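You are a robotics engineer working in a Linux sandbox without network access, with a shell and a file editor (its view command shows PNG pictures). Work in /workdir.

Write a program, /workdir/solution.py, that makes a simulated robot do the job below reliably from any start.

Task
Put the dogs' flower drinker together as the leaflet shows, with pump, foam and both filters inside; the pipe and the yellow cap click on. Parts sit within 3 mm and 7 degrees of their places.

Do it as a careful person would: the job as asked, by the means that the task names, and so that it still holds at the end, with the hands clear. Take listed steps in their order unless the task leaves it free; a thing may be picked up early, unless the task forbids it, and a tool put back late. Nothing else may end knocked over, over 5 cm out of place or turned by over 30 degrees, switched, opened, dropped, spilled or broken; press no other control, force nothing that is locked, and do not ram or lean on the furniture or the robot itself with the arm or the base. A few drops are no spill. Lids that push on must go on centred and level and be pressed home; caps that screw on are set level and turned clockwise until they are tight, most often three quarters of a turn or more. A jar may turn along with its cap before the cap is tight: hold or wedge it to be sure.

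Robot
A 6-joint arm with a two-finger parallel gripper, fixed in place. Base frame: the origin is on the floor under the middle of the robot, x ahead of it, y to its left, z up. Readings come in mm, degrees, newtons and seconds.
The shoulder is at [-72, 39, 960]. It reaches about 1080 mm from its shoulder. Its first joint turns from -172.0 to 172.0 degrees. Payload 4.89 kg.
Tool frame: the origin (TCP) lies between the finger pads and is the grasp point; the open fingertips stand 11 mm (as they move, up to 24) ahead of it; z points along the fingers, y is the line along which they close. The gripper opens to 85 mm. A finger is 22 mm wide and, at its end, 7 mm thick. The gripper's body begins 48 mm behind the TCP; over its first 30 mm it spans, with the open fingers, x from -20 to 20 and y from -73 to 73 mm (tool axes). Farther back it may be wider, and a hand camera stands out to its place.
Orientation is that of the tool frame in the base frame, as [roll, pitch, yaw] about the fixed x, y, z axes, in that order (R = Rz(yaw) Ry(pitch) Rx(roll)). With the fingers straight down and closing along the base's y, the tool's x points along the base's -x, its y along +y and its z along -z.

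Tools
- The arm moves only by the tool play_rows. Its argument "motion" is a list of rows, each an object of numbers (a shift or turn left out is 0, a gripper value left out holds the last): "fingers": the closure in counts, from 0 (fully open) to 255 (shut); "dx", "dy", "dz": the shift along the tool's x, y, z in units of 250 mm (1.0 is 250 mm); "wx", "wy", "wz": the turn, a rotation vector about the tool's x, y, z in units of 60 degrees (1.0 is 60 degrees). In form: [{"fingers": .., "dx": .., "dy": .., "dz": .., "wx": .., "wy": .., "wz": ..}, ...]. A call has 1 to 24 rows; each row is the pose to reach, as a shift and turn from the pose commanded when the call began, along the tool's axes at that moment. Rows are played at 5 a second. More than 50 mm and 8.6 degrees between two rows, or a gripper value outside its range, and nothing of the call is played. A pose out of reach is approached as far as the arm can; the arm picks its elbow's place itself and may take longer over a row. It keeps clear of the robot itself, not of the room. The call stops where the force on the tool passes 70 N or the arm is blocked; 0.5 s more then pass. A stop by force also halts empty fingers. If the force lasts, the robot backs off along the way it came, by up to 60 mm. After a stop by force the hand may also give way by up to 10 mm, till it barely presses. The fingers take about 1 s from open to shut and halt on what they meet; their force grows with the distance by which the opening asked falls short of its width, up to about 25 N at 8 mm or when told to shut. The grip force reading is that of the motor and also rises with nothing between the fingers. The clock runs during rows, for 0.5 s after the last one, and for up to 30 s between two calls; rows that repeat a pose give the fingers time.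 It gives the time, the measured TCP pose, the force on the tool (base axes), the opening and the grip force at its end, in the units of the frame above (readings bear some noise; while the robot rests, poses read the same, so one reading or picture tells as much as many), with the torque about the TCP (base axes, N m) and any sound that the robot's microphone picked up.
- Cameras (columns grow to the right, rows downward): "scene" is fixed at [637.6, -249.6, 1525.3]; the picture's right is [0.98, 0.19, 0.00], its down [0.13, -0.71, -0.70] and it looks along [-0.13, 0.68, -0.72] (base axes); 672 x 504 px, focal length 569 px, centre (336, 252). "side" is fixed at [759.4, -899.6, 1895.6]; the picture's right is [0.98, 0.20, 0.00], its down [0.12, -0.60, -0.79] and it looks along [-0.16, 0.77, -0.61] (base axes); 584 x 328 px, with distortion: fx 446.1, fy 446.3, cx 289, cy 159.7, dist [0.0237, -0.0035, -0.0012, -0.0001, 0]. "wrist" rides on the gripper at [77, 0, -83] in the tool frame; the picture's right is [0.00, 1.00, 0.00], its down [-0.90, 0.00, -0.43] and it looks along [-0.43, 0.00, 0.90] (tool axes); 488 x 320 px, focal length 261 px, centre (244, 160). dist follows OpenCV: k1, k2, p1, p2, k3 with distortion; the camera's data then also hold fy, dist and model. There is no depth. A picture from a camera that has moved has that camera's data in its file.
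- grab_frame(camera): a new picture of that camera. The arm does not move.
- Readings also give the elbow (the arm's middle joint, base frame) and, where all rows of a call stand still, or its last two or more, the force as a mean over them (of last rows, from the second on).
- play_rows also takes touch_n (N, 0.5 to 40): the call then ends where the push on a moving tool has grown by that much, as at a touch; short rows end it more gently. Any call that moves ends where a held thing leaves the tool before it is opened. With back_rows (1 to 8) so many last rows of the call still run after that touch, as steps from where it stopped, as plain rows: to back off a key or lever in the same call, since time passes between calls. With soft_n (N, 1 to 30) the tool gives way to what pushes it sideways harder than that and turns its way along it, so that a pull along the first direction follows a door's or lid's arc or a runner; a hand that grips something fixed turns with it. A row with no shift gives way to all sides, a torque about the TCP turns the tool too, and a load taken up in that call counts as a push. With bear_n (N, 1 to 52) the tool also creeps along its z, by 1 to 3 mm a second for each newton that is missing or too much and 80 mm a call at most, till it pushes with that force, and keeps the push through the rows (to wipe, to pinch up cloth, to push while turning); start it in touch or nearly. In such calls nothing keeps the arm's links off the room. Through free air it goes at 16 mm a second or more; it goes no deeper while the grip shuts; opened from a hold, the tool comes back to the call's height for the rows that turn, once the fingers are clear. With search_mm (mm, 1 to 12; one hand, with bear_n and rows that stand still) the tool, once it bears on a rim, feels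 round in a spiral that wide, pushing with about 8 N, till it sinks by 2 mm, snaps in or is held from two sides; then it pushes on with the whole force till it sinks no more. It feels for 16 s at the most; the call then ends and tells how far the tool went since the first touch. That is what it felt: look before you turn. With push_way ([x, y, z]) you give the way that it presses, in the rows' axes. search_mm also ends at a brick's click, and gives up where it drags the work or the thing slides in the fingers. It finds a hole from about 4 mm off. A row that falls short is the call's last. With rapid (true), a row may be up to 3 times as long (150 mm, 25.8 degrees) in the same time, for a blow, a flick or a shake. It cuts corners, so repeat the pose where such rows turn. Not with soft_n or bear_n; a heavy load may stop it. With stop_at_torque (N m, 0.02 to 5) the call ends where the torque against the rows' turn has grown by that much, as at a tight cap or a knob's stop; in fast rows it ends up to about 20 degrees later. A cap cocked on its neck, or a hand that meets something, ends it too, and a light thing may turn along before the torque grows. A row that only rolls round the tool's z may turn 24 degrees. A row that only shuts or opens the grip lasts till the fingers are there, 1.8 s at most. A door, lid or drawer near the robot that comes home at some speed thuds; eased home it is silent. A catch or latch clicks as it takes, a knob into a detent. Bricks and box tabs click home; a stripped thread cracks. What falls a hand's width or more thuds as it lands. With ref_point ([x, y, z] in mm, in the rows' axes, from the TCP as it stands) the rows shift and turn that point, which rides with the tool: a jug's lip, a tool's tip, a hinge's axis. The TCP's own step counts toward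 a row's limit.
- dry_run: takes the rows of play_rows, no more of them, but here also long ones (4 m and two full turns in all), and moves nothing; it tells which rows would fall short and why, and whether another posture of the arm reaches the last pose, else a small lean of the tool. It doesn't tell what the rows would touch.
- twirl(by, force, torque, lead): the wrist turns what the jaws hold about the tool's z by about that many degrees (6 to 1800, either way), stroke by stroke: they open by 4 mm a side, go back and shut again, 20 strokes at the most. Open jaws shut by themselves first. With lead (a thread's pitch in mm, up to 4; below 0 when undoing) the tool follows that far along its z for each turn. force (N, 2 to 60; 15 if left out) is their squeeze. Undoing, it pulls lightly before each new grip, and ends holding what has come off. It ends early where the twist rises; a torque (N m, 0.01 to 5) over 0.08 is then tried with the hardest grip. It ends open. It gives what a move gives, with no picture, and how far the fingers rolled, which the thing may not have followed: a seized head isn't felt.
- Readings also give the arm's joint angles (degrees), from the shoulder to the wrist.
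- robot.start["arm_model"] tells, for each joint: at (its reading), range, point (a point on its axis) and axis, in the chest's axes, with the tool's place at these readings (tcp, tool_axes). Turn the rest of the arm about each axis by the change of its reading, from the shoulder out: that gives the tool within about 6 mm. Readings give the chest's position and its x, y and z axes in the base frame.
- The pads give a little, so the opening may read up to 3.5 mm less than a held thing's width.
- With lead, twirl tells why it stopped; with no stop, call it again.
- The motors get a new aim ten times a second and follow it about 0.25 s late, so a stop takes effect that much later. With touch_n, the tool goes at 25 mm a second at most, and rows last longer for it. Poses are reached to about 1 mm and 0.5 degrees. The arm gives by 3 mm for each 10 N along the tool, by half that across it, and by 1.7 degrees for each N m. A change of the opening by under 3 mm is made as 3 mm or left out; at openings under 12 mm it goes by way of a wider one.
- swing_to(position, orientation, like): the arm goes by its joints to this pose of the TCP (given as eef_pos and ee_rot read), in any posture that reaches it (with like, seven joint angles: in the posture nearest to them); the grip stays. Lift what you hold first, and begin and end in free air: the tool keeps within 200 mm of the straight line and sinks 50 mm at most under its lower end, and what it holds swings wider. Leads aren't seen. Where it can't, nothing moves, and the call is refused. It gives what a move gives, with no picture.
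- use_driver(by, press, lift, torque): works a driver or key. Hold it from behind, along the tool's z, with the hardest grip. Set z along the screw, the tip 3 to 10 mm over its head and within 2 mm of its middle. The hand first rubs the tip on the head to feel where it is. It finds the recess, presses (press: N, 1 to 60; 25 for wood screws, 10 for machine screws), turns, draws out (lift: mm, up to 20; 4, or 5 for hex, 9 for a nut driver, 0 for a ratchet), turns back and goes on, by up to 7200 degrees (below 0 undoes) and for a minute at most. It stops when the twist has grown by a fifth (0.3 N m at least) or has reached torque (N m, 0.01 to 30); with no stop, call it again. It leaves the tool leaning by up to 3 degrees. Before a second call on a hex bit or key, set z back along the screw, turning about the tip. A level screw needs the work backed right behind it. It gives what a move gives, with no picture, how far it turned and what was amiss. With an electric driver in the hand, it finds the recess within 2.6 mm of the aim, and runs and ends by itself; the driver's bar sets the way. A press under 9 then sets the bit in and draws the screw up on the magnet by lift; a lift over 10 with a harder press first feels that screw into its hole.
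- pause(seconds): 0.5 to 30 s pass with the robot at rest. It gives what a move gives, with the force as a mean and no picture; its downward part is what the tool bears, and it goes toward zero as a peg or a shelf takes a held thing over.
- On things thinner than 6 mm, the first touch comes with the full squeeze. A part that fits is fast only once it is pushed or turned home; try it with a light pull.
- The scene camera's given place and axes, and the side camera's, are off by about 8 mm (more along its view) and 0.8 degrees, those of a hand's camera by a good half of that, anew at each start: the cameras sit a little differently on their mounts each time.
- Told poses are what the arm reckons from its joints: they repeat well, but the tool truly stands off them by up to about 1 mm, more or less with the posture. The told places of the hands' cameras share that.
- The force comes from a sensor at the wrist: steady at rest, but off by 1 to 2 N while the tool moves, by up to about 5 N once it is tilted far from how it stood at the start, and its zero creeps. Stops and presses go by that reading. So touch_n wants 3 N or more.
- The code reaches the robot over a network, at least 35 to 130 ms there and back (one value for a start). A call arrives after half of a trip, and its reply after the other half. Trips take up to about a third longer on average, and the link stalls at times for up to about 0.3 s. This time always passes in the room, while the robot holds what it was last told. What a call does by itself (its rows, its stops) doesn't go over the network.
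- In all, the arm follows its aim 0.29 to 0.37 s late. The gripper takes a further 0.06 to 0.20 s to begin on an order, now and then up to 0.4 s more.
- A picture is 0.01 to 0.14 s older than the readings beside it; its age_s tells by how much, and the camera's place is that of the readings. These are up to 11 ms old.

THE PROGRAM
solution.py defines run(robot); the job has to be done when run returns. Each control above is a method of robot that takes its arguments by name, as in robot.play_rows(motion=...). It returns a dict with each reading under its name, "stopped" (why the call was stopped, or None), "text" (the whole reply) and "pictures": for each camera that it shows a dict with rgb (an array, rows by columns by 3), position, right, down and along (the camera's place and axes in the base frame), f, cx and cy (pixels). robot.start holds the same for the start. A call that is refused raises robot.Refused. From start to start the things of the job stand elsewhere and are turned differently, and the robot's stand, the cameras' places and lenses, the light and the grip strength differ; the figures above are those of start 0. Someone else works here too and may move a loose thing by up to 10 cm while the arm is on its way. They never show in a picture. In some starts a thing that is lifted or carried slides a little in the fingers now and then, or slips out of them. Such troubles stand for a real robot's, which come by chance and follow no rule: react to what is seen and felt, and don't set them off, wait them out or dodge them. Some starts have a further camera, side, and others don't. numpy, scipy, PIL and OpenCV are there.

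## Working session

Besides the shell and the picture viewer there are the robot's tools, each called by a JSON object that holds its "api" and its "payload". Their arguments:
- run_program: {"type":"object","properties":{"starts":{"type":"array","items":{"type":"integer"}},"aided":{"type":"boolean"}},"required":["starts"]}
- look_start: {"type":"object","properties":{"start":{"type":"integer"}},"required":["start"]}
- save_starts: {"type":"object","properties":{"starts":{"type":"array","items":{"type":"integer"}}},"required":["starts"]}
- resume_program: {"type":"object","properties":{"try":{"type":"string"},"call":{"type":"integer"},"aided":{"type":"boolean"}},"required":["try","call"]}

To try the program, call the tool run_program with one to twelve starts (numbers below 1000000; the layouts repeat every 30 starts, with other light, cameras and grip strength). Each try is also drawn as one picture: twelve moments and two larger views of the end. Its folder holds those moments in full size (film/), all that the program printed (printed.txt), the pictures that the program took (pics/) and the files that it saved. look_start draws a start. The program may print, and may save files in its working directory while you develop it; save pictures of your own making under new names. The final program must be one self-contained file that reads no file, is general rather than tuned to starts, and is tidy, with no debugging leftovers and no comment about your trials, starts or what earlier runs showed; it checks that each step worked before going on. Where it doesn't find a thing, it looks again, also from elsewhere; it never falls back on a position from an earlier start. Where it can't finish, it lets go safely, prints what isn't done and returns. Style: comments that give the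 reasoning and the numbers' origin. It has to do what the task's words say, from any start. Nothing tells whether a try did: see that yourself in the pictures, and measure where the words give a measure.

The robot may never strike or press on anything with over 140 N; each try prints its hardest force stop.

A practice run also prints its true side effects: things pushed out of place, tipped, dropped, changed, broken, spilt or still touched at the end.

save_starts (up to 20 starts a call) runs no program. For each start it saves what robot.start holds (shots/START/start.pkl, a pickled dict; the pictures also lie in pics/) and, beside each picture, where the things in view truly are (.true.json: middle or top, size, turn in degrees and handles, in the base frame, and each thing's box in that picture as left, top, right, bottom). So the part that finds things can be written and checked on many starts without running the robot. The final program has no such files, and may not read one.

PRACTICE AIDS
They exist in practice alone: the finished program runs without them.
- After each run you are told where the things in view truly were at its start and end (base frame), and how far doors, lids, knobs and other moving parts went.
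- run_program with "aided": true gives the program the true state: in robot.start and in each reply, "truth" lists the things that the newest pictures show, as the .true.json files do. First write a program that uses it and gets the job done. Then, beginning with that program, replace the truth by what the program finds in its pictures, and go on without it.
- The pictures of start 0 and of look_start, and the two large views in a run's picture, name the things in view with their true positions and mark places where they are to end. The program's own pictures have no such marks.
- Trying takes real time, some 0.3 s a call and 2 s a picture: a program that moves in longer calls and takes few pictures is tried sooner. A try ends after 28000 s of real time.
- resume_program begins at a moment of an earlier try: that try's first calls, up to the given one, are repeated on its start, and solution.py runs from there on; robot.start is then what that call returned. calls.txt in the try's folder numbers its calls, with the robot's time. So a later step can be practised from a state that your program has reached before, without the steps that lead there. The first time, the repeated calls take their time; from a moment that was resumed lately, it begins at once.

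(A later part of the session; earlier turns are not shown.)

{"api": "run_program", "payload": {"starts": [72,73,74,75,76,77,78,79,80,81,82,83], "aided": true}}

```text
start 72: the program ran to its end; ended at 476 s after 235 calls; force stops 0; side effects: none; picture: runs/039_start72/film.png
truly, at the start (base frame, mm): drinker basin middle [694.0, 468.0, 771.0], turned 136.0 degrees; drinker pump middle [323.0, 612.0, 764.0], turned -50.0 degrees; filter foam middle [349.0, 543.0, 759.0], turned -139.0 degrees; filter pan middle [513.0, 608.0, 760.0], turned -149.0 degrees; charcoal filter middle [762.0, 274.0, 751.0], turned -94.0 degrees; charcoal filter middle [805.0, 192.0, 751.0], turned 136.0 degrees; drinking deck middle [918.0, 272.0, 755.0], turned -50.0 degrees; daisy ring middle [875.0, 137.0, 751.0], turned -50.0 degrees; riser pipe middle [424.0, 456.0, 753.0], turned -164.0 degrees; spout cap middle [751.0, 147.0, 752.0], turned 98.0 degrees
truly, at the end (base frame, mm): drinker basin middle [694.0, 468.0, 771.0], turned 136.0 degrees; drinker pump middle [700.0, 463.0, 768.0], turned 137.0 degrees; filter foam middle [735.0, 429.0, 763.0], turned 136.0 degrees; filter pan middle [694.0, 467.0, 810.0], turned 136.0 degrees; charcoal filter middle [658.0, 503.0, 806.0], turned 136.0 degrees; charcoal filter middle [729.0, 433.0, 806.0], turned 136.0 degrees; drinking deck middle [694.0, 467.0, 825.0], turned -44.0 degrees; daisy ring middle [694.0, 468.0, 843.0], turned -44.0 degrees; riser pipe middle [694.0, 468.0, 818.0], turned -158.0 degrees; spout cap middle [694.0, 468.0, 859.0], turned 102.0 degrees; drinker leaflet middle [861.0, 646.0, 873.0], turned -43.0 degrees; drinker parts tray middle [442.0, 611.0, 748.0], turned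 -50.0 degrees; drinker parts tray middle [861.0, 224.0, 746.0], turned -50.0 degrees
[196] Trying again: the daisy does not sit right.
[235] The drinker is put together.
[235] cpu 57 calls 235

start 73: the program ran to its end; ended at 453 s after 227 calls; force stops 0; side effects: none; picture: runs/039_start73/film.png
truly, at the start (base frame, mm): drinker basin middle [713.0, 460.0, 771.0], turned 36.0 degrees; drinker pump middle [355.0, 634.0, 764.0], turned -9.0 degrees; filter foam middle [441.0, 512.0, 759.0], turned -23.0 degrees; filter pan middle [498.0, 720.0, 760.0], turned 21.0 degrees; charcoal filter middle [857.0, 117.0, 751.0], turned -56.0 degrees; charcoal filter middle [786.0, 221.0, 751.0], turned -81.0 degrees; drinking deck middle [924.0, 318.0, 755.0], turned -43.0 degrees; daisy ring middle [896.0, 179.0, 751.0], turned -43.0 degrees; riser pipe middle [616.0, 623.0, 753.0], turned -155.0 degrees; spout cap middle [824.0, 278.0, 752.0], turned 10.0 degrees
truly, at the end (base frame, mm): drinker basin middle [713.0, 460.0, 771.0], turned 36.0 degrees; drinker pump middle [706.0, 456.0, 768.0], turned 37.0 degrees; filter foam middle [666.0, 426.0, 763.0], turned 36.0 degrees; filter pan middle [712.0, 461.0, 810.0], turned 36.0 degrees; charcoal filter middle [752.0, 490.0, 806.0], turned 36.0 degrees; charcoal filter middle [671.0, 431.0, 806.0], turned -143.0 degrees; drinking deck middle [712.0, 461.0, 825.0], turned 36.0 degrees; daisy ring middle [712.0, 461.0, 843.0], turned -54.0 degrees; riser pipe middle [712.0, 461.0, 818.0], turned -121.0 degrees; spout cap middle [712.0, 461.0, 859.0], turned 24.0 degrees; drinker parts tray middle [873.0, 264.0, 746.0], turned -43.0 degrees; drinker leaflet middle [896.0, 698.0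, 873.0], turned -50.0 degrees; drinker parts tray middle [479.0, 663.0, 748.0], turned -52.0 degrees
[190] Trying again: the daisy does not sit right.
[227] The drinker is put together.
[227] cpu 51 calls 227

start 74: the program ran to its end; ended at 461 s after 254 calls; force stops 0; side effects: none; picture: runs/039_start74/film.png
truly, at the start (base frame, mm): drinker basin middle [590.0, 353.0, 771.0], turned 44.0 degrees; drinker pump middle [355.0, 462.0, 764.0], turned 138.0 degrees; filter foam middle [287.0, 536.0, 759.0], turned 134.0 degrees; filter pan middle [423.0, 653.0, 760.0], turned -48.0 degrees; charcoal filter middle [651.0, 203.0, 751.0], turned -27.0 degrees; charcoal filter middle [697.0, 142.0, 751.0], turned -40.0 degrees; drinking deck middle [826.0, 262.0, 755.0], turned -40.0 degrees; daisy ring middle [808.0, 122.0, 751.0], turned -40.0 degrees; riser pipe middle [388.0, 517.0, 753.0], turned -17.0 degrees; spout cap middle [772.0, 74.0, 752.0], turned 178.0 degrees
truly, at the end (base frame, mm): drinker basin middle [590.0, 353.0, 771.0], turned 44.0 degrees; drinker pump middle [585.0, 348.0, 768.0], turned 44.0 degrees; filter foam middle [549.0, 313.0, 763.0], turned 44.0 degrees; filter pan middle [591.0, 353.0, 810.0], turned -136.0 degrees; charcoal filter middle [627.0, 387.0, 806.0], turned 43.0 degrees; charcoal filter middle [554.0, 317.0, 806.0], turned 44.0 degrees; drinking deck middle [591.0, 353.0, 825.0], turned 44.0 degrees; daisy ring middle [590.0, 353.0, 843.0], turned -47.0 degrees; riser pipe middle [590.0, 353.0, 818.0], turned -119.0 degrees; spout cap middle [590.0, 353.0, 859.0], turned -166.0 degrees; drinker parts tray middle [778.0, 204.0, 746.0], turned -40.0 degrees; drinker leaflet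 middle [848.0, 585.0, 873.0], turned -56.0 degrees; drinker parts tray middle [379.0, 613.0, 748.0], turned -48.0 degrees
[79] Trying again: the pipe does not sit right.
[100] Trying again: the pipe does not sit right.
[150] Trying again: the fingers got no good hold of the filter.
[254] The drinker is put together.
[254] cpu 87 calls 254

start 75: the program ran to its end; ended at 385 s after 210 calls; force stops 0; side effects: none; picture: runs/039_start75/film.png
truly, at the start (base frame, mm): drinker basin middle [620.0, 525.0, 771.0], turned -75.0 degrees; drinker pump middle [252.0, 688.0, 764.0], turned -45.0 degrees; filter foam middle [293.0, 641.0, 759.0], turned -24.0 degrees; filter pan middle [421.0, 682.0, 760.0], turned 142.0 degrees; charcoal filter middle [665.0, 324.0, 751.0], turned -69.0 degrees; charcoal filter middle [736.0, 295.0, 751.0], turned -20.0 degrees; drinking deck middle [842.0, 364.0, 755.0], turned -46.0 degrees; daisy ring middle [807.0, 227.0, 751.0], turned -46.0 degrees; riser pipe middle [336.0, 600.0, 753.0], turned 10.0 degrees; spout cap middle [732.0, 196.0, 752.0], turned 123.0 degrees; drinker parts tray middle [788.0, 313.0, 746.0], turned -46.0 degrees
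truly, at the end (base frame, mm): drinker basin middle [620.0, 525.0, 771.0], turned -75.0 degrees; drinker pump middle [617.0, 533.0, 768.0], turned -75.0 degrees; filter foam middle [604.0, 581.0, 763.0], turned -75.0 degrees; filter pan middle [620.0, 525.0, 810.0], turned 105.0 degrees; charcoal filter middle [607.0, 573.0, 806.0], turned -75.0 degrees; charcoal filter middle [633.0, 477.0, 806.0], turned 105.0 degrees; drinking deck middle [619.0, 526.0, 825.0], turned -75.0 degrees; daisy ring middle [619.0, 525.0, 843.0], turned -30.0 degrees; riser pipe middle [619.0, 525.0, 818.0], turned -113.0 degrees; spout cap middle [619.0, 525.0, 859.0], turned 156.0 degrees; drinker leaflet middle [790.0, 728.0, 873.0], turned -43.0 degrees; drinker parts tray middle [788.0, 313.0, 746.0], turned -46.0 degrees; drinker parts tray middle [370.0, 696.0, 748.0], turned -45.0 degrees
[48] Trying again: the fingers got no good hold of the pump.
[210] The drinker is put together.
[210] cpu 50 calls 210

start 76: the program ran to its end; ended at 432 s after 207 calls; force stops 0; side effects: none; picture: runs/039_start76/film.png
truly, at the start (base frame, mm): drinker basin middle [605.0, 431.0, 771.0], turned 18.0 degrees; drinker pump middle [279.0, 603.0, 764.0], turned 2.0 degrees; filter foam middle [375.0, 587.0, 759.0], turned 79.0 degrees; filter pan middle [419.0, 722.0, 760.0], turned -32.0 degrees; charcoal filter middle [716.0, 294.0, 751.0], turned -55.0 degrees; charcoal filter middle [730.0, 215.0, 751.0], turned -54.0 degrees; drinking deck middle [885.0, 300.0, 755.0], turned -54.0 degrees; daisy ring middle [832.0, 168.0, 751.0], turned -54.0 degrees; riser pipe middle [430.0, 516.0, 753.0], turned 49.0 degrees; spout cap middle [809.0, 249.0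, 752.0], turned 31.0 degrees; drinker parts tray middle [388.0, 671.0, 748.0], turned -32.0 degrees
truly, at the end (base frame, mm): drinker basin middle [604.0, 431.0, 771.0], turned 18.0 degrees; drinker pump middle [598.0, 428.0, 768.0], turned 18.0 degrees; filter foam middle [549.0, 413.0, 763.0], turned 18.0 degrees; filter pan middle [605.0, 430.0, 810.0], turned 18.0 degrees; charcoal filter middle [653.0, 446.0, 806.0], turned 17.0 degrees; charcoal filter middle [557.0, 415.0, 806.0], turned 18.0 degrees; drinking deck middle [606.0, 430.0, 825.0], turned 19.0 degrees; daisy ring middle [606.0, 430.0, 843.0], turned -29.0 degrees; riser pipe middle [605.0, 430.0, 818.0], turned -168.0 degrees; spout cap middle [605.0, 430.0, 859.0], turned 45.0 degrees; drinker leaflet middle [859.0, 641.0, 873.0], turned -45.0 degrees; drinker parts tray middle [825.0, 256.0, 746.0], turned -54.0 degrees; drinker parts tray middle [388.0, 671.0, 748.0], turned -32.0 degrees
[207] The drinker is put together.
[207] cpu 60 calls 207

start 77: the program ran to its end; ended at 426 s after 222 calls; force stops 0; side effects: none; picture: runs/039_start77/film.png
truly, at the start (base frame, mm): drinker basin middle [673.0, 375.0, 771.0], turned -8.0 degrees; drinker pump middle [413.0, 596.0, 764.0], turned 36.0 degrees; filter foam middle [430.0, 486.0, 759.0], turned 13.0 degrees; filter pan middle [524.0, 629.0, 760.0], turned -47.0 degrees; charcoal filter middle [742.0, 175.0, 751.0], turned -41.0 degrees; charcoal filter middle [821.0, 155.0, 751.0], turned 32.0 degrees; drinking deck middle [928.0, 244.0, 755.0], turned -41.0 degrees; daisy ring middle [906.0, 104.0, 751.0], turned -41.0 degrees; riser pipe middle [596.0, 530.0, 752.0], turned 119.0 degrees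; spout cap middle [858.0, 49.0, 752.0], turned -41.0 degrees; drinker parts tray middle [879.0, 188.0, 746.0], turned -41.0 degrees
truly, at the end (base frame, mm): drinker basin middle [673.0, 375.0, 771.0], turned -8.0 degrees; drinker pump middle [666.0, 377.0, 768.0], turned -8.0 degrees; filter foam middle [616.0, 383.0, 763.0], turned -8.0 degrees; filter pan middle [674.0, 376.0, 810.0], turned -8.0 degrees; charcoal filter middle [723.0, 369.0, 806.0], turned -8.0 degrees; charcoal filter middle [624.0, 382.0, 806.0], turned -8.0 degrees; drinking deck middle [674.0, 376.0, 825.0], turned -6.0 degrees; daisy ring middle [674.0, 375.0, 843.0], turned -54.0 degrees; riser pipe middle [674.0, 376.0, 818.0], turned -163.0 degrees; spout cap middle [674.0, 376.0, 859.0], turned -9.0 degrees; drinker leaflet middle [904.0, 588.0, 873.0], turned -42.0 degrees; drinker parts tray middle [879.0, 188.0, 746.0], turned -41.0 degrees; drinker parts tray middle [480.0, 588.0, 748.0], turned -47.0 degrees
[222] The drinker is put together.
[222] cpu 62 calls 222

start 78: the program ran to its end; ended at 375 s after 200 calls; force stops 0; side effects: none; picture: runs/039_start78/film.png
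truly, at the start (base frame, mm): drinker basin middle [729.0, 406.0, 771.0], turned 65.0 degrees; drinker pump middle [328.0, 550.0, 764.0], turned 129.0 degrees; filter foam middle [426.0, 506.0, 759.0], turned -41.0 degrees; filter pan middle [512.0, 629.0, 760.0], turned -41.0 degrees; charcoal filter middle [758.0, 182.0, 751.0], turned -43.0 degrees; charcoal filter middle [840.0, 190.0, 751.0], turned 40.0 degrees; drinking deck middle [947.0, 245.0, 755.0], turned -43.0 degrees; daisy ring middle [920.0, 106.0, 751.0], turned -43.0 degrees; riser pipe middle [421.0, 586.0, 753.0], turned -31.0 degrees; spout cap middle [778.0, 242.0, 752.0], turned -65.0 degrees
truly, at the end (base frame, mm): drinker basin middle [729.0, 406.0, 771.0], turned 65.0 degrees; drinker pump middle [726.0, 399.0, 768.0], turned 65.0 degrees; filter foam middle [705.0, 354.0, 763.0], turned -115.0 degrees; filter pan middle [730.0, 406.0, 810.0], turned -115.0 degrees; charcoal filter middle [751.0, 452.0, 806.0], turned 65.0 degrees; charcoal filter middle [709.0, 360.0, 806.0], turned 65.0 degrees; drinking deck middle [730.0, 406.0, 825.0], turned -115.0 degrees; daisy ring middle [730.0, 406.0, 843.0], turned -25.0 degrees; riser pipe middle [729.0, 406.0, 818.0], turned -91.0 degrees; spout cap middle [730.0, 406.0, 859.0], turned 11.0 degrees; drinker leaflet middle [832.0, 655.0, 873.0], turned -46.0 degrees; drinker parts tray middle [896.0, 190.0, 746.0], turned -43.0 degrees; drinker parts tray middle [473.0, 584.0, 748.0], turned -41.0 degrees
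[200] The drinker is put together.
[200] cpu 48 calls 200

start 79: the program ran to its end; ended at 447 s after 221 calls; force stops 0; side effects: none; picture: runs/039_start79/film.png
truly, at the start (base frame, mm): drinker basin middle [530.0, 384.0, 771.0], turned -24.0 degrees; drinker pump middle [171.0, 531.0, 764.0], turned -44.0 degrees; filter foam middle [253.0, 444.0, 759.0], turned -134.0 degrees; filter pan middle [331.0, 584.0, 760.0], turned -44.0 degrees; charcoal filter middle [563.0, 162.0, 751.0], turned -53.0 degrees; charcoal filter middle [622.0, 109.0, 751.0], turned -107.0 degrees; drinking deck middle [760.0, 193.0, 755.0], turned -53.0 degrees; daisy ring middle [710.0, 60.0, 751.0], turned -53.0 degrees; riser pipe middle [355.0, 429.0, 753.0], turned -137.0 degrees; spout cap middle [652.0, 16.0, 752.0], turned -53.0 degrees; drinker parts tray middle [289.0, 541.0, 748.0], turned -44.0 degrees
truly, at the end (base frame, mm): drinker basin middle [530.0, 384.0, 771.0], turned -24.0 degrees; drinker pump middle [523.0, 387.0, 768.0], turned -24.0 degrees; filter foam middle [477.0, 407.0, 763.0], turned 156.0 degrees; filter pan middle [531.0, 384.0, 810.0], turned -24.0 degrees; charcoal filter middle [576.0, 363.0, 806.0], turned -24.0 degrees; charcoal filter middle [486.0, 404.0, 806.0], turned 156.0 degrees; drinking deck middle [532.0, 384.0, 825.0], turned -24.0 degrees; daisy ring middle [531.0, 384.0, 843.0], turned -24.0 degrees; riser pipe middle [531.0, 384.0, 818.0], turned -120.0 degrees; spout cap middle [531.0, 384.0, 859.0], turned -23.0 degrees; drinker leaflet middle [754.0, 554.0, 873.0], turned -40.0 degrees; drinker parts tray middle [700.0, 147.0, 746.0], turned -53.0 degrees; drinker parts tray middle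 [289.0, 541.0, 748.0], turned -44.0 degrees
[221] The drinker is put together.
[221] cpu 46 calls 221

start 80: the program ran to its end; ended at 403 s after 223 calls; force stops 0; side effects: none; picture: runs/039_start80/film.png
truly, at the start (base frame, mm): drinker basin middle [642.0, 358.0, 771.0], turned -175.0 degrees; drinker pump middle [281.0, 489.0, 764.0], turned -43.0 degrees; filter foam middle [349.0, 426.0, 759.0], turned -43.0 degrees; filter pan middle [417.0, 537.0, 760.0], turned 146.0 degrees; charcoal filter middle [774.0, 125.0, 751.0], turned -141.0 degrees; charcoal filter middle [693.0, 114.0, 751.0], turned -60.0 degrees; drinking deck middle [895.0, 158.0, 755.0], turned -53.0 degrees; daisy ring middle [844.0, 27.0, 751.0], turned -53.0 degrees; riser pipe middle [377.0, 381.0, 753.0], turned 13.0 degrees; spout cap middle [734.0, 73.0, 752.0], turned -132.0 degrees; drinker parts tray middle [835.0, 114.0, 746.0], turned -53.0 degrees
truly, at the end (base frame, mm): drinker basin middle [642.0, 358.0, 771.0], turned -175.0 degrees; drinker pump middle [650.0, 359.0, 768.0], turned -175.0 degrees; filter foam middle [700.0, 364.0, 763.0], turned -175.0 degrees; filter pan middle [643.0, 358.0, 810.0], turned -175.0 degrees; charcoal filter middle [593.0, 354.0, 806.0], turned -175.0 degrees; charcoal filter middle [693.0, 362.0, 806.0], turned 5.0 degrees; drinking deck middle [643.0, 359.0, 825.0], turned 6.0 degrees; daisy ring middle [643.0, 359.0, 843.0], turned -39.0 degrees; riser pipe middle [642.0, 359.0, 818.0], turned -132.0 degrees; spout cap middle [643.0, 359.0, 859.0], turned -99.0 degrees; drinker leaflet middle [830.0, 540.0, 873.0], turned -48.0 degrees; drinker parts tray middle [399.0, 502.0, 748.0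], turned -43.0 degrees; drinker parts tray middle [835.0, 114.0, 746.0], turned -53.0 degrees
[78] Trying again: the pipe does not sit right.
[223] The drinker is put together.
[223] cpu 63 calls 223

start 81: the program ran to its end; ended at 409 s after 211 calls; force stops 0; side effects: none; picture: runs/039_start81/film.png
truly, at the start (base frame, mm): drinker basin middle [694.0, 401.0, 771.0], turned 71.0 degrees; drinker pump middle [361.0, 447.0, 764.0], turned -135.0 degrees; filter foam middle [314.0, 525.0, 759.0], turned -76.0 degrees; filter pan middle [443.0, 624.0, 760.0], turned -48.0 degrees; charcoal filter middle [829.0, 144.0, 751.0], turned -141.0 degrees; charcoal filter middle [755.0, 124.0, 751.0], turned 3.0 degrees; drinking deck middle [946.0, 144.0, 755.0], turned -63.0 degrees; daisy ring middle [791.0, 18.0, 751.0], turned 33.0 degrees; riser pipe middle [437.0, 476.0, 753.0], turned -171.0 degrees; spout cap middle [858.0, 84.0, 752.0], turned 27.0 degrees
truly, at the end (base frame, mm): drinker basin middle [694.0, 401.0, 771.0], turned 71.0 degrees; drinker pump middle [692.0, 393.0, 768.0], turned 71.0 degrees; filter foam middle [675.0, 347.0, 763.0], turned -109.0 degrees; filter pan middle [695.0, 401.0, 810.0], turned -109.0 degrees; charcoal filter middle [711.0, 448.0, 806.0], turned -109.0 degrees; charcoal filter middle [679.0, 354.0, 806.0], turned 71.0 degrees; drinking deck middle [695.0, 401.0, 825.0], turned -110.0 degrees; daisy ring middle [695.0, 400.0, 843.0], turned 70.0 degrees; riser pipe middle [695.0, 400.0, 818.0], turned -165.0 degrees; spout cap middle [695.0, 400.0, 859.0], turned 45.0 degrees; drinker leaflet middle [854.0, 582.0, 873.0], turned -48.0 degrees; drinker parts tray middle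 [879.0, 110.0, 746.0], turned -63.0 degrees; drinker parts tray middle [399.0, 584.0, 748.0], turned -48.0 degrees
[27] Trying again: the fingers got no good hold of the foam.
[211] The drinker is put together.
[211] cpu 46 calls 211

start 82: the program ran to its end; ended at 475 s after 259 calls; force stops 0; side effects: none; picture: runs/039_start82/film.png
truly, at the start (base frame, mm): drinker basin middle [710.0, 500.0, 771.0], turned 140.0 degrees; drinker pump middle [356.0, 642.0, 764.0], turned 165.0 degrees; filter foam middle [429.0, 551.0, 759.0], turned -166.0 degrees; filter pan middle [527.0, 697.0, 760.0], turned -45.0 degrees; charcoal filter middle [786.0, 256.0, 751.0], turned -58.0 degrees; charcoal filter middle [845.0, 290.0, 751.0], turned 56.0 degrees; drinking deck middle [985.0, 267.0, 755.0], turned -58.0 degrees; daisy ring middle [866.0, 211.0, 751.0], turned 34.0 degrees; riser pipe middle [645.0, 636.0, 753.0], turned 40.0 degrees; spout cap middle [867.0, 139.0, 752.0], turned 4.0 degrees; drinker parts tray middle [921.0, 228.0, 746.0], turned -58.0 degrees
truly, at the end (base frame, mm): drinker basin middle [710.0, 500.0, 771.0], turned 140.0 degrees; drinker pump middle [717.0, 494.0, 768.0], turned 141.0 degrees; filter foam middle [754.0, 463.0, 763.0], turned 140.0 degrees; filter pan middle [711.0, 499.0, 810.0], turned -40.0 degrees; charcoal filter middle [672.0, 531.0, 806.0], turned -40.0 degrees; charcoal filter middle [750.0, 467.0, 806.0], turned -40.0 degrees; drinking deck middle [711.0, 499.0, 825.0], turned -41.0 degrees; daisy ring middle [710.0, 500.0, 843.0], turned 95.0 degrees; spout cap middle [711.0, 500.0, 859.0], turned 16.0 degrees; drinker leaflet middle [828.0, 725.0, 873.0], turned -48.0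 degrees; drinker parts tray middle [484.0, 654.0, 748.0], turned -45.0 degrees; drinker parts tray middle [921.0, 228.0, 746.0], turned -58.0 degrees
[82] Trying again: the pipe does not lie in the fingers as it should.
[211] Trying again: the fingers got no good hold of the daisy.
[259] The drinker is put together.
[259] cpu 47 calls 259

start 83: the program ran to its end; ended at 438 s after 218 calls; force stops 0; side effects: none; picture: runs/039_start83/film.png
truly, at the start (base frame, mm): drinker basin middle [682.0, 311.0, 771.0], turned 105.0 degrees; drinker pump middle [387.0, 523.0, 764.0], turned 149.0 degrees; filter foam middle [457.0, 455.0, 759.0], turned 21.0 degrees; filter pan middle [527.0, 555.0, 760.0], turned -45.0 degrees; charcoal filter middle [735.0, 115.0, 751.0], turned 28.0 degrees; charcoal filter middle [815.0, 43.0, 751.0], turned 19.0 degrees; drinking deck middle [963.0, 126.0, 755.0], turned -62.0 degrees; daisy ring middle [891.0, 4.0, 751.0], turned -62.0 degrees; riser pipe middle [384.0, 428.0, 753.0], turned -55.0 degrees; spout cap middle [787.0, 124.0, 752.0], turned 171.0 degrees; drinker parts tray middle [484.0, 513.0, 748.0], turned -45.0 degrees
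truly, at the end (base frame, mm): drinker basin middle [682.0, 311.0, 771.0], turned 106.0 degrees; drinker pump middle [684.0, 304.0, 768.0], turned 106.0 degrees; filter foam middle [697.0, 256.0, 763.0], turned 106.0 degrees; filter pan middle [682.0, 312.0, 810.0], turned -74.0 degrees; charcoal filter middle [669.0, 360.0, 806.0], turned 107.0 degrees; charcoal filter middle [696.0, 264.0, 806.0], turned 105.0 degrees; drinking deck middle [682.0, 312.0, 825.0], turned -74.0 degrees; daisy ring middle [682.0, 311.0, 843.0], turned -30.0 degrees; riser pipe middle [682.0, 311.0, 818.0], turned -126.0 degrees; spout cap middle [682.0, 311.0, 859.0], turned -164.0 degrees; drinker leaflet middle [906.0, 529.0, 873.0], turned -48.0 degrees; drinker parts tray middle [484.0, 513.0, 748.0], turned -45.0 degrees; drinker parts tray middle [896.0, 91.0, 746.0], turned -62.0 degrees
[218] The drinker is put together.
[218] cpu 46 calls 218
```

```bash
cd /workdir; ls; ls runs | tail -20; wc -l src/*; export OMP_NUM_THREADS=1; python3 dev/judge.py 039
```

```text
dev
pics
runs
shots
solution.py
src
start0
tr.py
v
034_start67
034_start68
035_start68
036_start68
037_start58
038_start69
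038_start70
038_start71
039_start72
039_start73
039_start74
039_start75
039_start76
039_start77
039_start78
039_start79
039_start80
039_start81
039_start82
039_start83
  103 src/10_geometry.py
  254 src/20_shapes.py
  305 src/30_vision.py
  192 src/50_arm.py
  446 src/60_bench.py
  480 src/70_fitter.py
 1780 total
039_start72 8 foam 1.2/0/0 pump 0.6/1/0 pipe 0.0/0/0 pan 1.0/0/0 filter 1.1/0/0 deck 1.0/0/0 ring 0.0/0/0 cap 0.0/0/0
039_start73 8 foam 0.3/0/0 pump 0.9/1/0 pipe 1.4/0/0 pan 1.4/0/0 filter 1.5/1/0 deck 1.4/0/0 ring 1.4/0/0 cap 1.4/0/0
039_start74 8 foam 0.5/0/0 pump 0.9/0/0 pipe 0.0/0/0 pan 1.0/0/0 filter 1.1/0/0 deck 1.0/0/0 ring 0.0/1/0 cap 0.0/0/0
039_start75 8 foam 1.1/0/0 pump 1.0/0/0 pipe 1.0/0/0 pan 0.0/0/0 filter 0.5/0/0 deck 1.4/0/0 ring 1.0/0/0 cap 1.0/0/0
039_start76 8 foam 0.2/0/0 pump 1.7/0/0 pipe 1.4/0/0 pan 1.4/0/0 filter 0.9/0/0 deck 2.2/1/0 ring 2.2/2/0 cap 1.4/0/0
039_start77 8 foam 0.1/0/0 pump 1.3/0/0 pipe 1.4/0/0 pan 1.4/0/0 filter 0.7/0/0 deck 1.4/2/0 ring 1.0/1/0 cap 1.4/0/0
039_start78 8 foam 0.5/0/0 pump 0.5/0/0 pipe 0.0/0/0 pan 1.0/0/0 filter 1.3/0/0 deck 1.0/0/0 ring 1.0/0/0 cap 1.0/0/0
039_start79 8 foam 0.6/0/0 pump 0.4/0/0 pipe 1.0/0/0 pan 1.0/0/0 filter 1.9/0/0 deck 2.0/0/0 ring 1.0/0/0 cap 1.0/0/0
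039_start80 8 foam 1.1/0/0 pump 0.3/0/0 pipe 1.0/0/0 pan 1.0/0/0 filter 1.1/0/0 deck 1.4/1/0 ring 1.4/1/0 cap 1.4/0/0
039_start81 8 foam 0.6/0/0 pump 0.7/0/0 pipe 1.4/0/0 pan 1.0/0/0 filter 1.4/0/0 deck 1.0/1/0 ring 1.4/1/0 cap 1.4/0/0
039_start82 8 foam 0.2/0/0 pump 1.2/1/0 pipe 1.0/0/0 pan 1.4/0/0 filter 1.7/0/0 deck 1.4/1/0 ring 0.0/0/0 cap 1.0/0/0
039_start83 8 foam 1.0/0/0 pump 0.7/0/0 pipe 0.0/0/0 pan 1.0/0/0 filter 1.3/1/0 deck 1.0/0/0 ring 0.0/1/0 cap 0.0/0/0
```

```bash
cd /workdir; for s in 74 80 82; do echo == $s; cat runs/039_start$s/printed.txt | head -30; grep -n -i "pipe\|hop" runs/039_start$s/debug.txt | head -60; done
```

```text
== 74
[79] Trying again: the pipe does not sit right.
[100] Trying again: the pipe does not sit right.
[150] Trying again: the fingers got no good hold of the filter.
[254] The drinker is put together.
[254] cpu 87 calls 254
15:[17] survey pipe m0.57 s0.58 c1.30 v1.00 at [388.9 516.4 752.6] err [ 0.9 -0.6 -0.4] tilt 93/93
22:[19] refresh pipe m0.99 s0.99 c1.27 v0.90 at [389.6 517.9 753.4] err [1.6 0.9 0.4] tilt 93/93
32:[41] refresh pipe m0.87 s0.90 c1.24 v1.00 at [387.5 513.8 753.3] err [0.5 0.8 1.3] tilt 93/93
41:[61] close pipe m0.94 s0.94 c1.28 v1.00 at [388.2 514.3 754.3] err [1.2 1.3 2.3] tilt 93/92
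42:[63] settle pipe m0.91 s0.91 c1.34 v1.00 at [388.3 514.  752.2] err [1.3 1.  0.2] tilt 93/93 free 0.95 [-0.9  0.  -0.1  0.  -1.2 -0. ] True
43:[66] grip pipe 13.7 [-15.5 -48.2  -0. ] [-0.3  0.4 -0.3] 0.0
44:[70] held slid pipe m0.69 s0.79 c1.22 v0.65 at [590.6 353.  861.2] err [-0.4 -0.   0.2] tilt 1/0 [ 1.   0.6 -0.1  0.3  0.  -0.3] firm 0.79
46:[72] down pipe [-1.4  0.4 -1.7 -0.   0.1 -0. ] 1.3  True
47:[73] push pipe [-0.2 -0.1 -0.4  0.1 -0.9 -0.1] 16.4 snap
49:[79] seated pipe m0.51 s0.51 c1.38 v1.00 at [590.9 353.2 817.9] err [ 0.9  1.2 -0.1] tilt 0/1 [-1.3 -0.1  0.4 -0.   1.2  0. ]
50:[79] !! Trying again: the pipe does not sit right.
51:[81] close pipe m0.26 s0.26 c1.43 v1.00 at [589.9 352.5 818.1] err [-0.1  0.5  0.1] tilt 0/2
52:[83] search pipe m0.90 s0.94 c1.21 v1.00 at [591.  353.1 817.9] err [ 1.   1.1 -0.1] tilt 0/0
53:[85] examine above pipe m0.31 s0.48 c0.96 v0.94 at [599.3 352.4 820.2] err [9.3 0.4 2.2] tilt 0/1
54:[85] search pipe
55:[87] search pipe m0.92 s0.97 c1.05 v1.00 at [590.5 352.3 819.8] err [0.5 0.3 1.8] tilt 0/0
56:[89] examine above pipe m0.33 s0.52 c1.00 v1.00 at [598.4 352.1 818.9] err [8.4 0.1 0.9] tilt 0/2
57:[89] search pipe m0.72 s0.73 c0.98 v0.99 at [609.2 366.  770.8] err [ 19.2  14.  -47.2] tilt 0/134
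58:[91] examine above pipe m0.39 s0.47 c1.25 v0.65 at [575.1 345.  781.2] err [-14.9  -7.  -36.8] tilt 0/149
59:[93] search pipe m0.62 s0.65 c1.43 v0.84 at [565.1 371.4 825.6] err [-24.9  19.4   7.6] tilt 0/36
60:[95] examine above pipe m0.88 s0.93 c1.42 v1.00 at [591.1 353.5 822.8] err [1.1 1.5 4.8] tilt 0/1
61:[97] examine pipe m0.82 s0.86 c1.41 v1.00 at [591.3 353.3 818.1] err [1.3 1.3 0.1] tilt 0/1
64:[100] seated pipe m0.51 s0.51 c1.41 v1.00 at [591.1 353.1 818. ] err [1.1 1.1 0. ] tilt 0/0 [-0.4 -0.1  0.5  0.1  0.1 -0. ]
65:[100] !! Trying again: the pipe does not sit right.
66:[102] close pipe m0.55 s0.55 c1.43 v1.00 at [591.1 353.  819.2] err [1.1 1.  1.2] tilt 0/1
67:[105] examine above pipe m0.30 s0.51 c0.67 v1.00 at [590.4 351.3 818.4] err [ 0.4 -0.7  0.4] tilt 0/155
68:[107] search pipe m0.91 s0.96 c1.26 v1.00 at [591.2 353.  817.9] err [ 1.2  1.  -0.1] tilt 0/0
69:[109] examine above pipe m0.32 s0.62 c1.34 v1.00 at [595.4 354.6 818. ] err [5.4 2.6 0. ] tilt 0/1
70:[109] search pipe m0.67 s0.67 c0.99 v0.92 at [611.5 367.8 767.8] err [ 21.5  15.8 -50.2] tilt 0/129
71:[111] examine above pipe m0.30 s0.37 c1.18 v0.67 at [578.4 338.6 784.2] err [-11.6 -13.4 -33.8] tilt 0/152
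72:[114] search pipe m0.92 s0.97 c1.21 v1.00 at [590.5 352.3 820.2] err [0.5 0.3 2.2] tilt 0/0
73:[116] examine above pipe
74:[116] search pipe
75:[118] search pipe m0.72 s0.78 c1.43 v0.93 at [563.9 372.3 827.5] err [-26.1  20.3   9.5] tilt 0/36
76:[120] examine above pipe m0.66 s0.69 c1.32 v1.00 at [590.1 353.9 828.6] err [ 0.1  1.9 10.6] tilt 0/2
77:[122] examine pipe m0.73 s0.77 c1.42 v1.00 at [591.2 353.  818.7] err [1.2 1.  0.7] tilt 0/0
80:[125] seated pipe m0.55 s0.55 c1.43 v1.00 at [591.  353.1 817.6] err [ 1.   1.1 -0.4] tilt 0/0 [-0.5 -0.1  0.1 -0.   0.1  0. ]
== 80
[78] Trying again: the pipe does not sit right.
[223] The drinker is put together.
[223] cpu 63 calls 223
15:[17] survey pipe m0.64 s0.66 c1.18 v0.88 at [378.  379.  752.3] err [ 1.  -2.  -0.7] tilt 93/93
41:[60] close pipe m0.90 s0.90 c1.25 v1.00 at [378.8 380.3 753.8] err [0.8 0.3 0.8] tilt 93/92
43:[62] settle pipe m0.83 s0.83 c1.34 v1.00 at [378.4 380.2 752.3] err [ 0.4  0.2 -0.7] tilt 93/93 free 0.86 [-1.1  0.  -0.1  0.  -1.5 -0. ] True
44:[65] grip pipe 13.7 [ 13.3 -48.2   0. ] [ 0.2 -0.1 -0.1] 2.6666666666666665
45:[69] held slid pipe m0.69 s0.89 c1.17 v0.58 at [642.3 357.9 860.5] err [-0.7 -0.1  0.5] tilt 1/1 [ 1.2 -0.  -0.5  0.2  0.4 -0.2] firm 0.80
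47:[71] down pipe [-1.9  0.1 -1.5 -0.   0.1  0.1] 3.4  True
48:[72] push pipe [-0.1 -0.  -0.7  0.1 -1.2 -0.1] 19.9 snap
50:[78] seated pipe m0.52 s0.52 c1.24 v1.00 at [642.7 358.8 818.9] err [-0.3 -0.2  0.9] tilt 0/0 [ 1.  -0.   1.3  0.2 -0.4 -0. ]
51:[78] !! Trying again: the pipe does not sit right.
52:[80] close pipe m0.70 s0.70 c1.35 v1.00 at [646.1 361.7 817.9] err [ 3.1  2.7 -0.1] tilt 0/1
53:[83] examine above pipe
55:[85] search pipe m0.87 s0.92 c1.23 v1.00 at [643.1 358.1 822.2] err [ 0.1 -0.9  4.2] tilt 0/0
56:[87] examine above pipe m0.41 s0.65 c0.94 v0.97 at [652.4 363.  819.9] err [9.4 4.  1.9] tilt 0/0
57:[87] search pipe m0.53 s0.65 c0.81 v0.84 at [674.9 377.  773.8] err [ 31.9  18.  -44.2] tilt 0/110
58:[89] examine above pipe m0.41 s0.49 c0.87 v0.95 at [638.8 352.1 792.5] err [ -4.2  -6.9 -25.5] tilt 0/153
60:[92] search pipe m0.87 s0.92 c1.32 v1.00 at [643.6 358.6 819.6] err [ 0.6 -0.4  1.6] tilt 0/0
61:[94] examine above pipe m0.34 s0.59 c1.26 v1.00 at [649.1 362.  820. ] err [6.1 3.  2. ] tilt 0/1
62:[94] search pipe
64:[96] search pipe m0.65 s0.71 c1.35 v0.90 at [620.1 374.7 827.4] err [-22.9  15.7   9.4] tilt 0/31
65:[98] examine above pipe m0.83 s0.89 c1.43 v1.00 at [643.1 359.4 825.3] err [0.1 0.4 7.3] tilt 0/1
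66:[100] examine pipe m0.81 s0.89 c1.36 v1.00 at [643.7 359.1 817.7] err [ 0.7  0.1 -0.3] tilt 0/0
70:[103] seated pipe m0.81 s0.81 c1.31 v1.00 at [643.6 359.3 817.7] err [ 0.6  0.3 -0.3] tilt 0/1 [-0.3 -0.4  0.1  0.6  0.  -0. ]
== 82
[82] Trying again: the pipe does not lie in the fingers as it should.
[211] Trying again: the fingers got no good hold of the daisy.
[259] The drinker is put together.
[259] cpu 47 calls 259
15:[17] survey pipe m0.81 s0.81 c1.32 v1.00 at [646.2 633.2 752.5] err [ 1.2 -2.8 -0.5] tilt 93/93
39:[60] close pipe m0.98 s0.98 c1.29 v1.00 at [641.4 638.3 754.1] err [-1.6 -0.7  2.1] tilt 93/92
40:[62] settle pipe m0.94 s0.94 c1.30 v1.00 at [641.6 638.4 752.2] err [-1.4 -0.6  0.2] tilt 93/93 free 0.98 [-0.4  0.  -0.1  0.  -1.5 -0. ] True
41:[65] grip pipe 19.5 [38.2 -0.2 -0. ] [0.4 0.2 0.3] 30.0
42:[73] close pipe m0.94 s0.94 c1.29 v1.00 at [472.2 600.2 753.6] err [-0.8  0.2  1.6] tilt 93/92
43:[75] settle pipe m0.89 s0.89 c1.27 v1.00 at [472.4 600.6 752.2] err [-0.6  0.6  0.2] tilt 93/93 free 0.95 [ 0.2  0.  -0.   0.  -2.  -0. ] True
44:[78] grip pipe 13.9 [-54.7 -40.2  -0. ] [ 0.1 -0.2 -0.3] 2.6666666666666665
45:[82] held slid pipe m0.26 s0.40 c0.76 v0.65 at [709.4 500.7 861.5] err [-7.6 -5.3 -1.5] tilt 18/0 [-0.8  0.2 -0.1  0.1 -0.1 -0.1] firm 0.40
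46:[82] !! Trying again: the pipe does not lie in the fingers as it should.
47:[89] close pipe m0.95 s0.95 c1.27 v1.00 at [471.5 600.1 753.6] err [-0.5  0.1  1.6] tilt 93/92
48:[91] settle pipe m0.90 s0.90 c1.27 v1.00 at [471.6 600.1 752.2] err [-0.4  0.1  0.2] tilt 93/93 free 0.95 [-0.4  0.  -0.1  0.  -1.7 -0. ] True
49:[94] grip pipe 13.9 [-55.5 -40.2  -0. ] [-0.1  0.2 -0.2] 2.6666666666666665
50:[98] held slid pipe m0.85 s0.85 c1.27 v0.82 at [709.1 501.2 860.5] err [ 0.1  1.2 -1.5] tilt 1/1 [ 0.4  1.   0.5 -0.  -1.3 -0.2] firm 0.77
52:[100] down pipe [-7.3  0.5 -6.   0.1 -0.2  0.1] 5.1  True
53:[102] down pipe [-6.6  0.2 -7.   0.1 -0.4  0.1] 4.3  True
54:[104] down pipe [-8.7 -0.3 -5.1  0.   0.4  0.2] 4.3  True
55:[106] down pipe [-6.7 -1.  -6.9 -0.3 -0.2 -0.4] 4.4  True
56:[108] down pipe [-7.1  1.5 -6.1  0.2 -0.5 -0.1] 4.3  True
57:[110] down pipe [-8.  -1.2 -5.5 -0.1  0.1  0.1] 4.3  True
58:[112] down pipe [-7.8  1.2 -5.4  0.  -0.2  0.1] 4.2  True
59:[114] down pipe [-6.2  0.2 -7.8  0.1  0.3  0. ] 4.4  True
60:[116] down pipe [-2.2 -0.2  1.6 -0.  -0.5  0.1] 4.8  True
61:[117] push pipe [-1.   0.1  2.8  0.1 -1.  -0.1] 17.6 snap
63:[123] seated pipe m0.90 s0.90 c1.34 v1.00 at [709.2 500.1 817.9] err [-1.8  0.1 -0.1] tilt 0/1 [ 0.3  0.   0.4  0.4 -0.5  0. ]
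```

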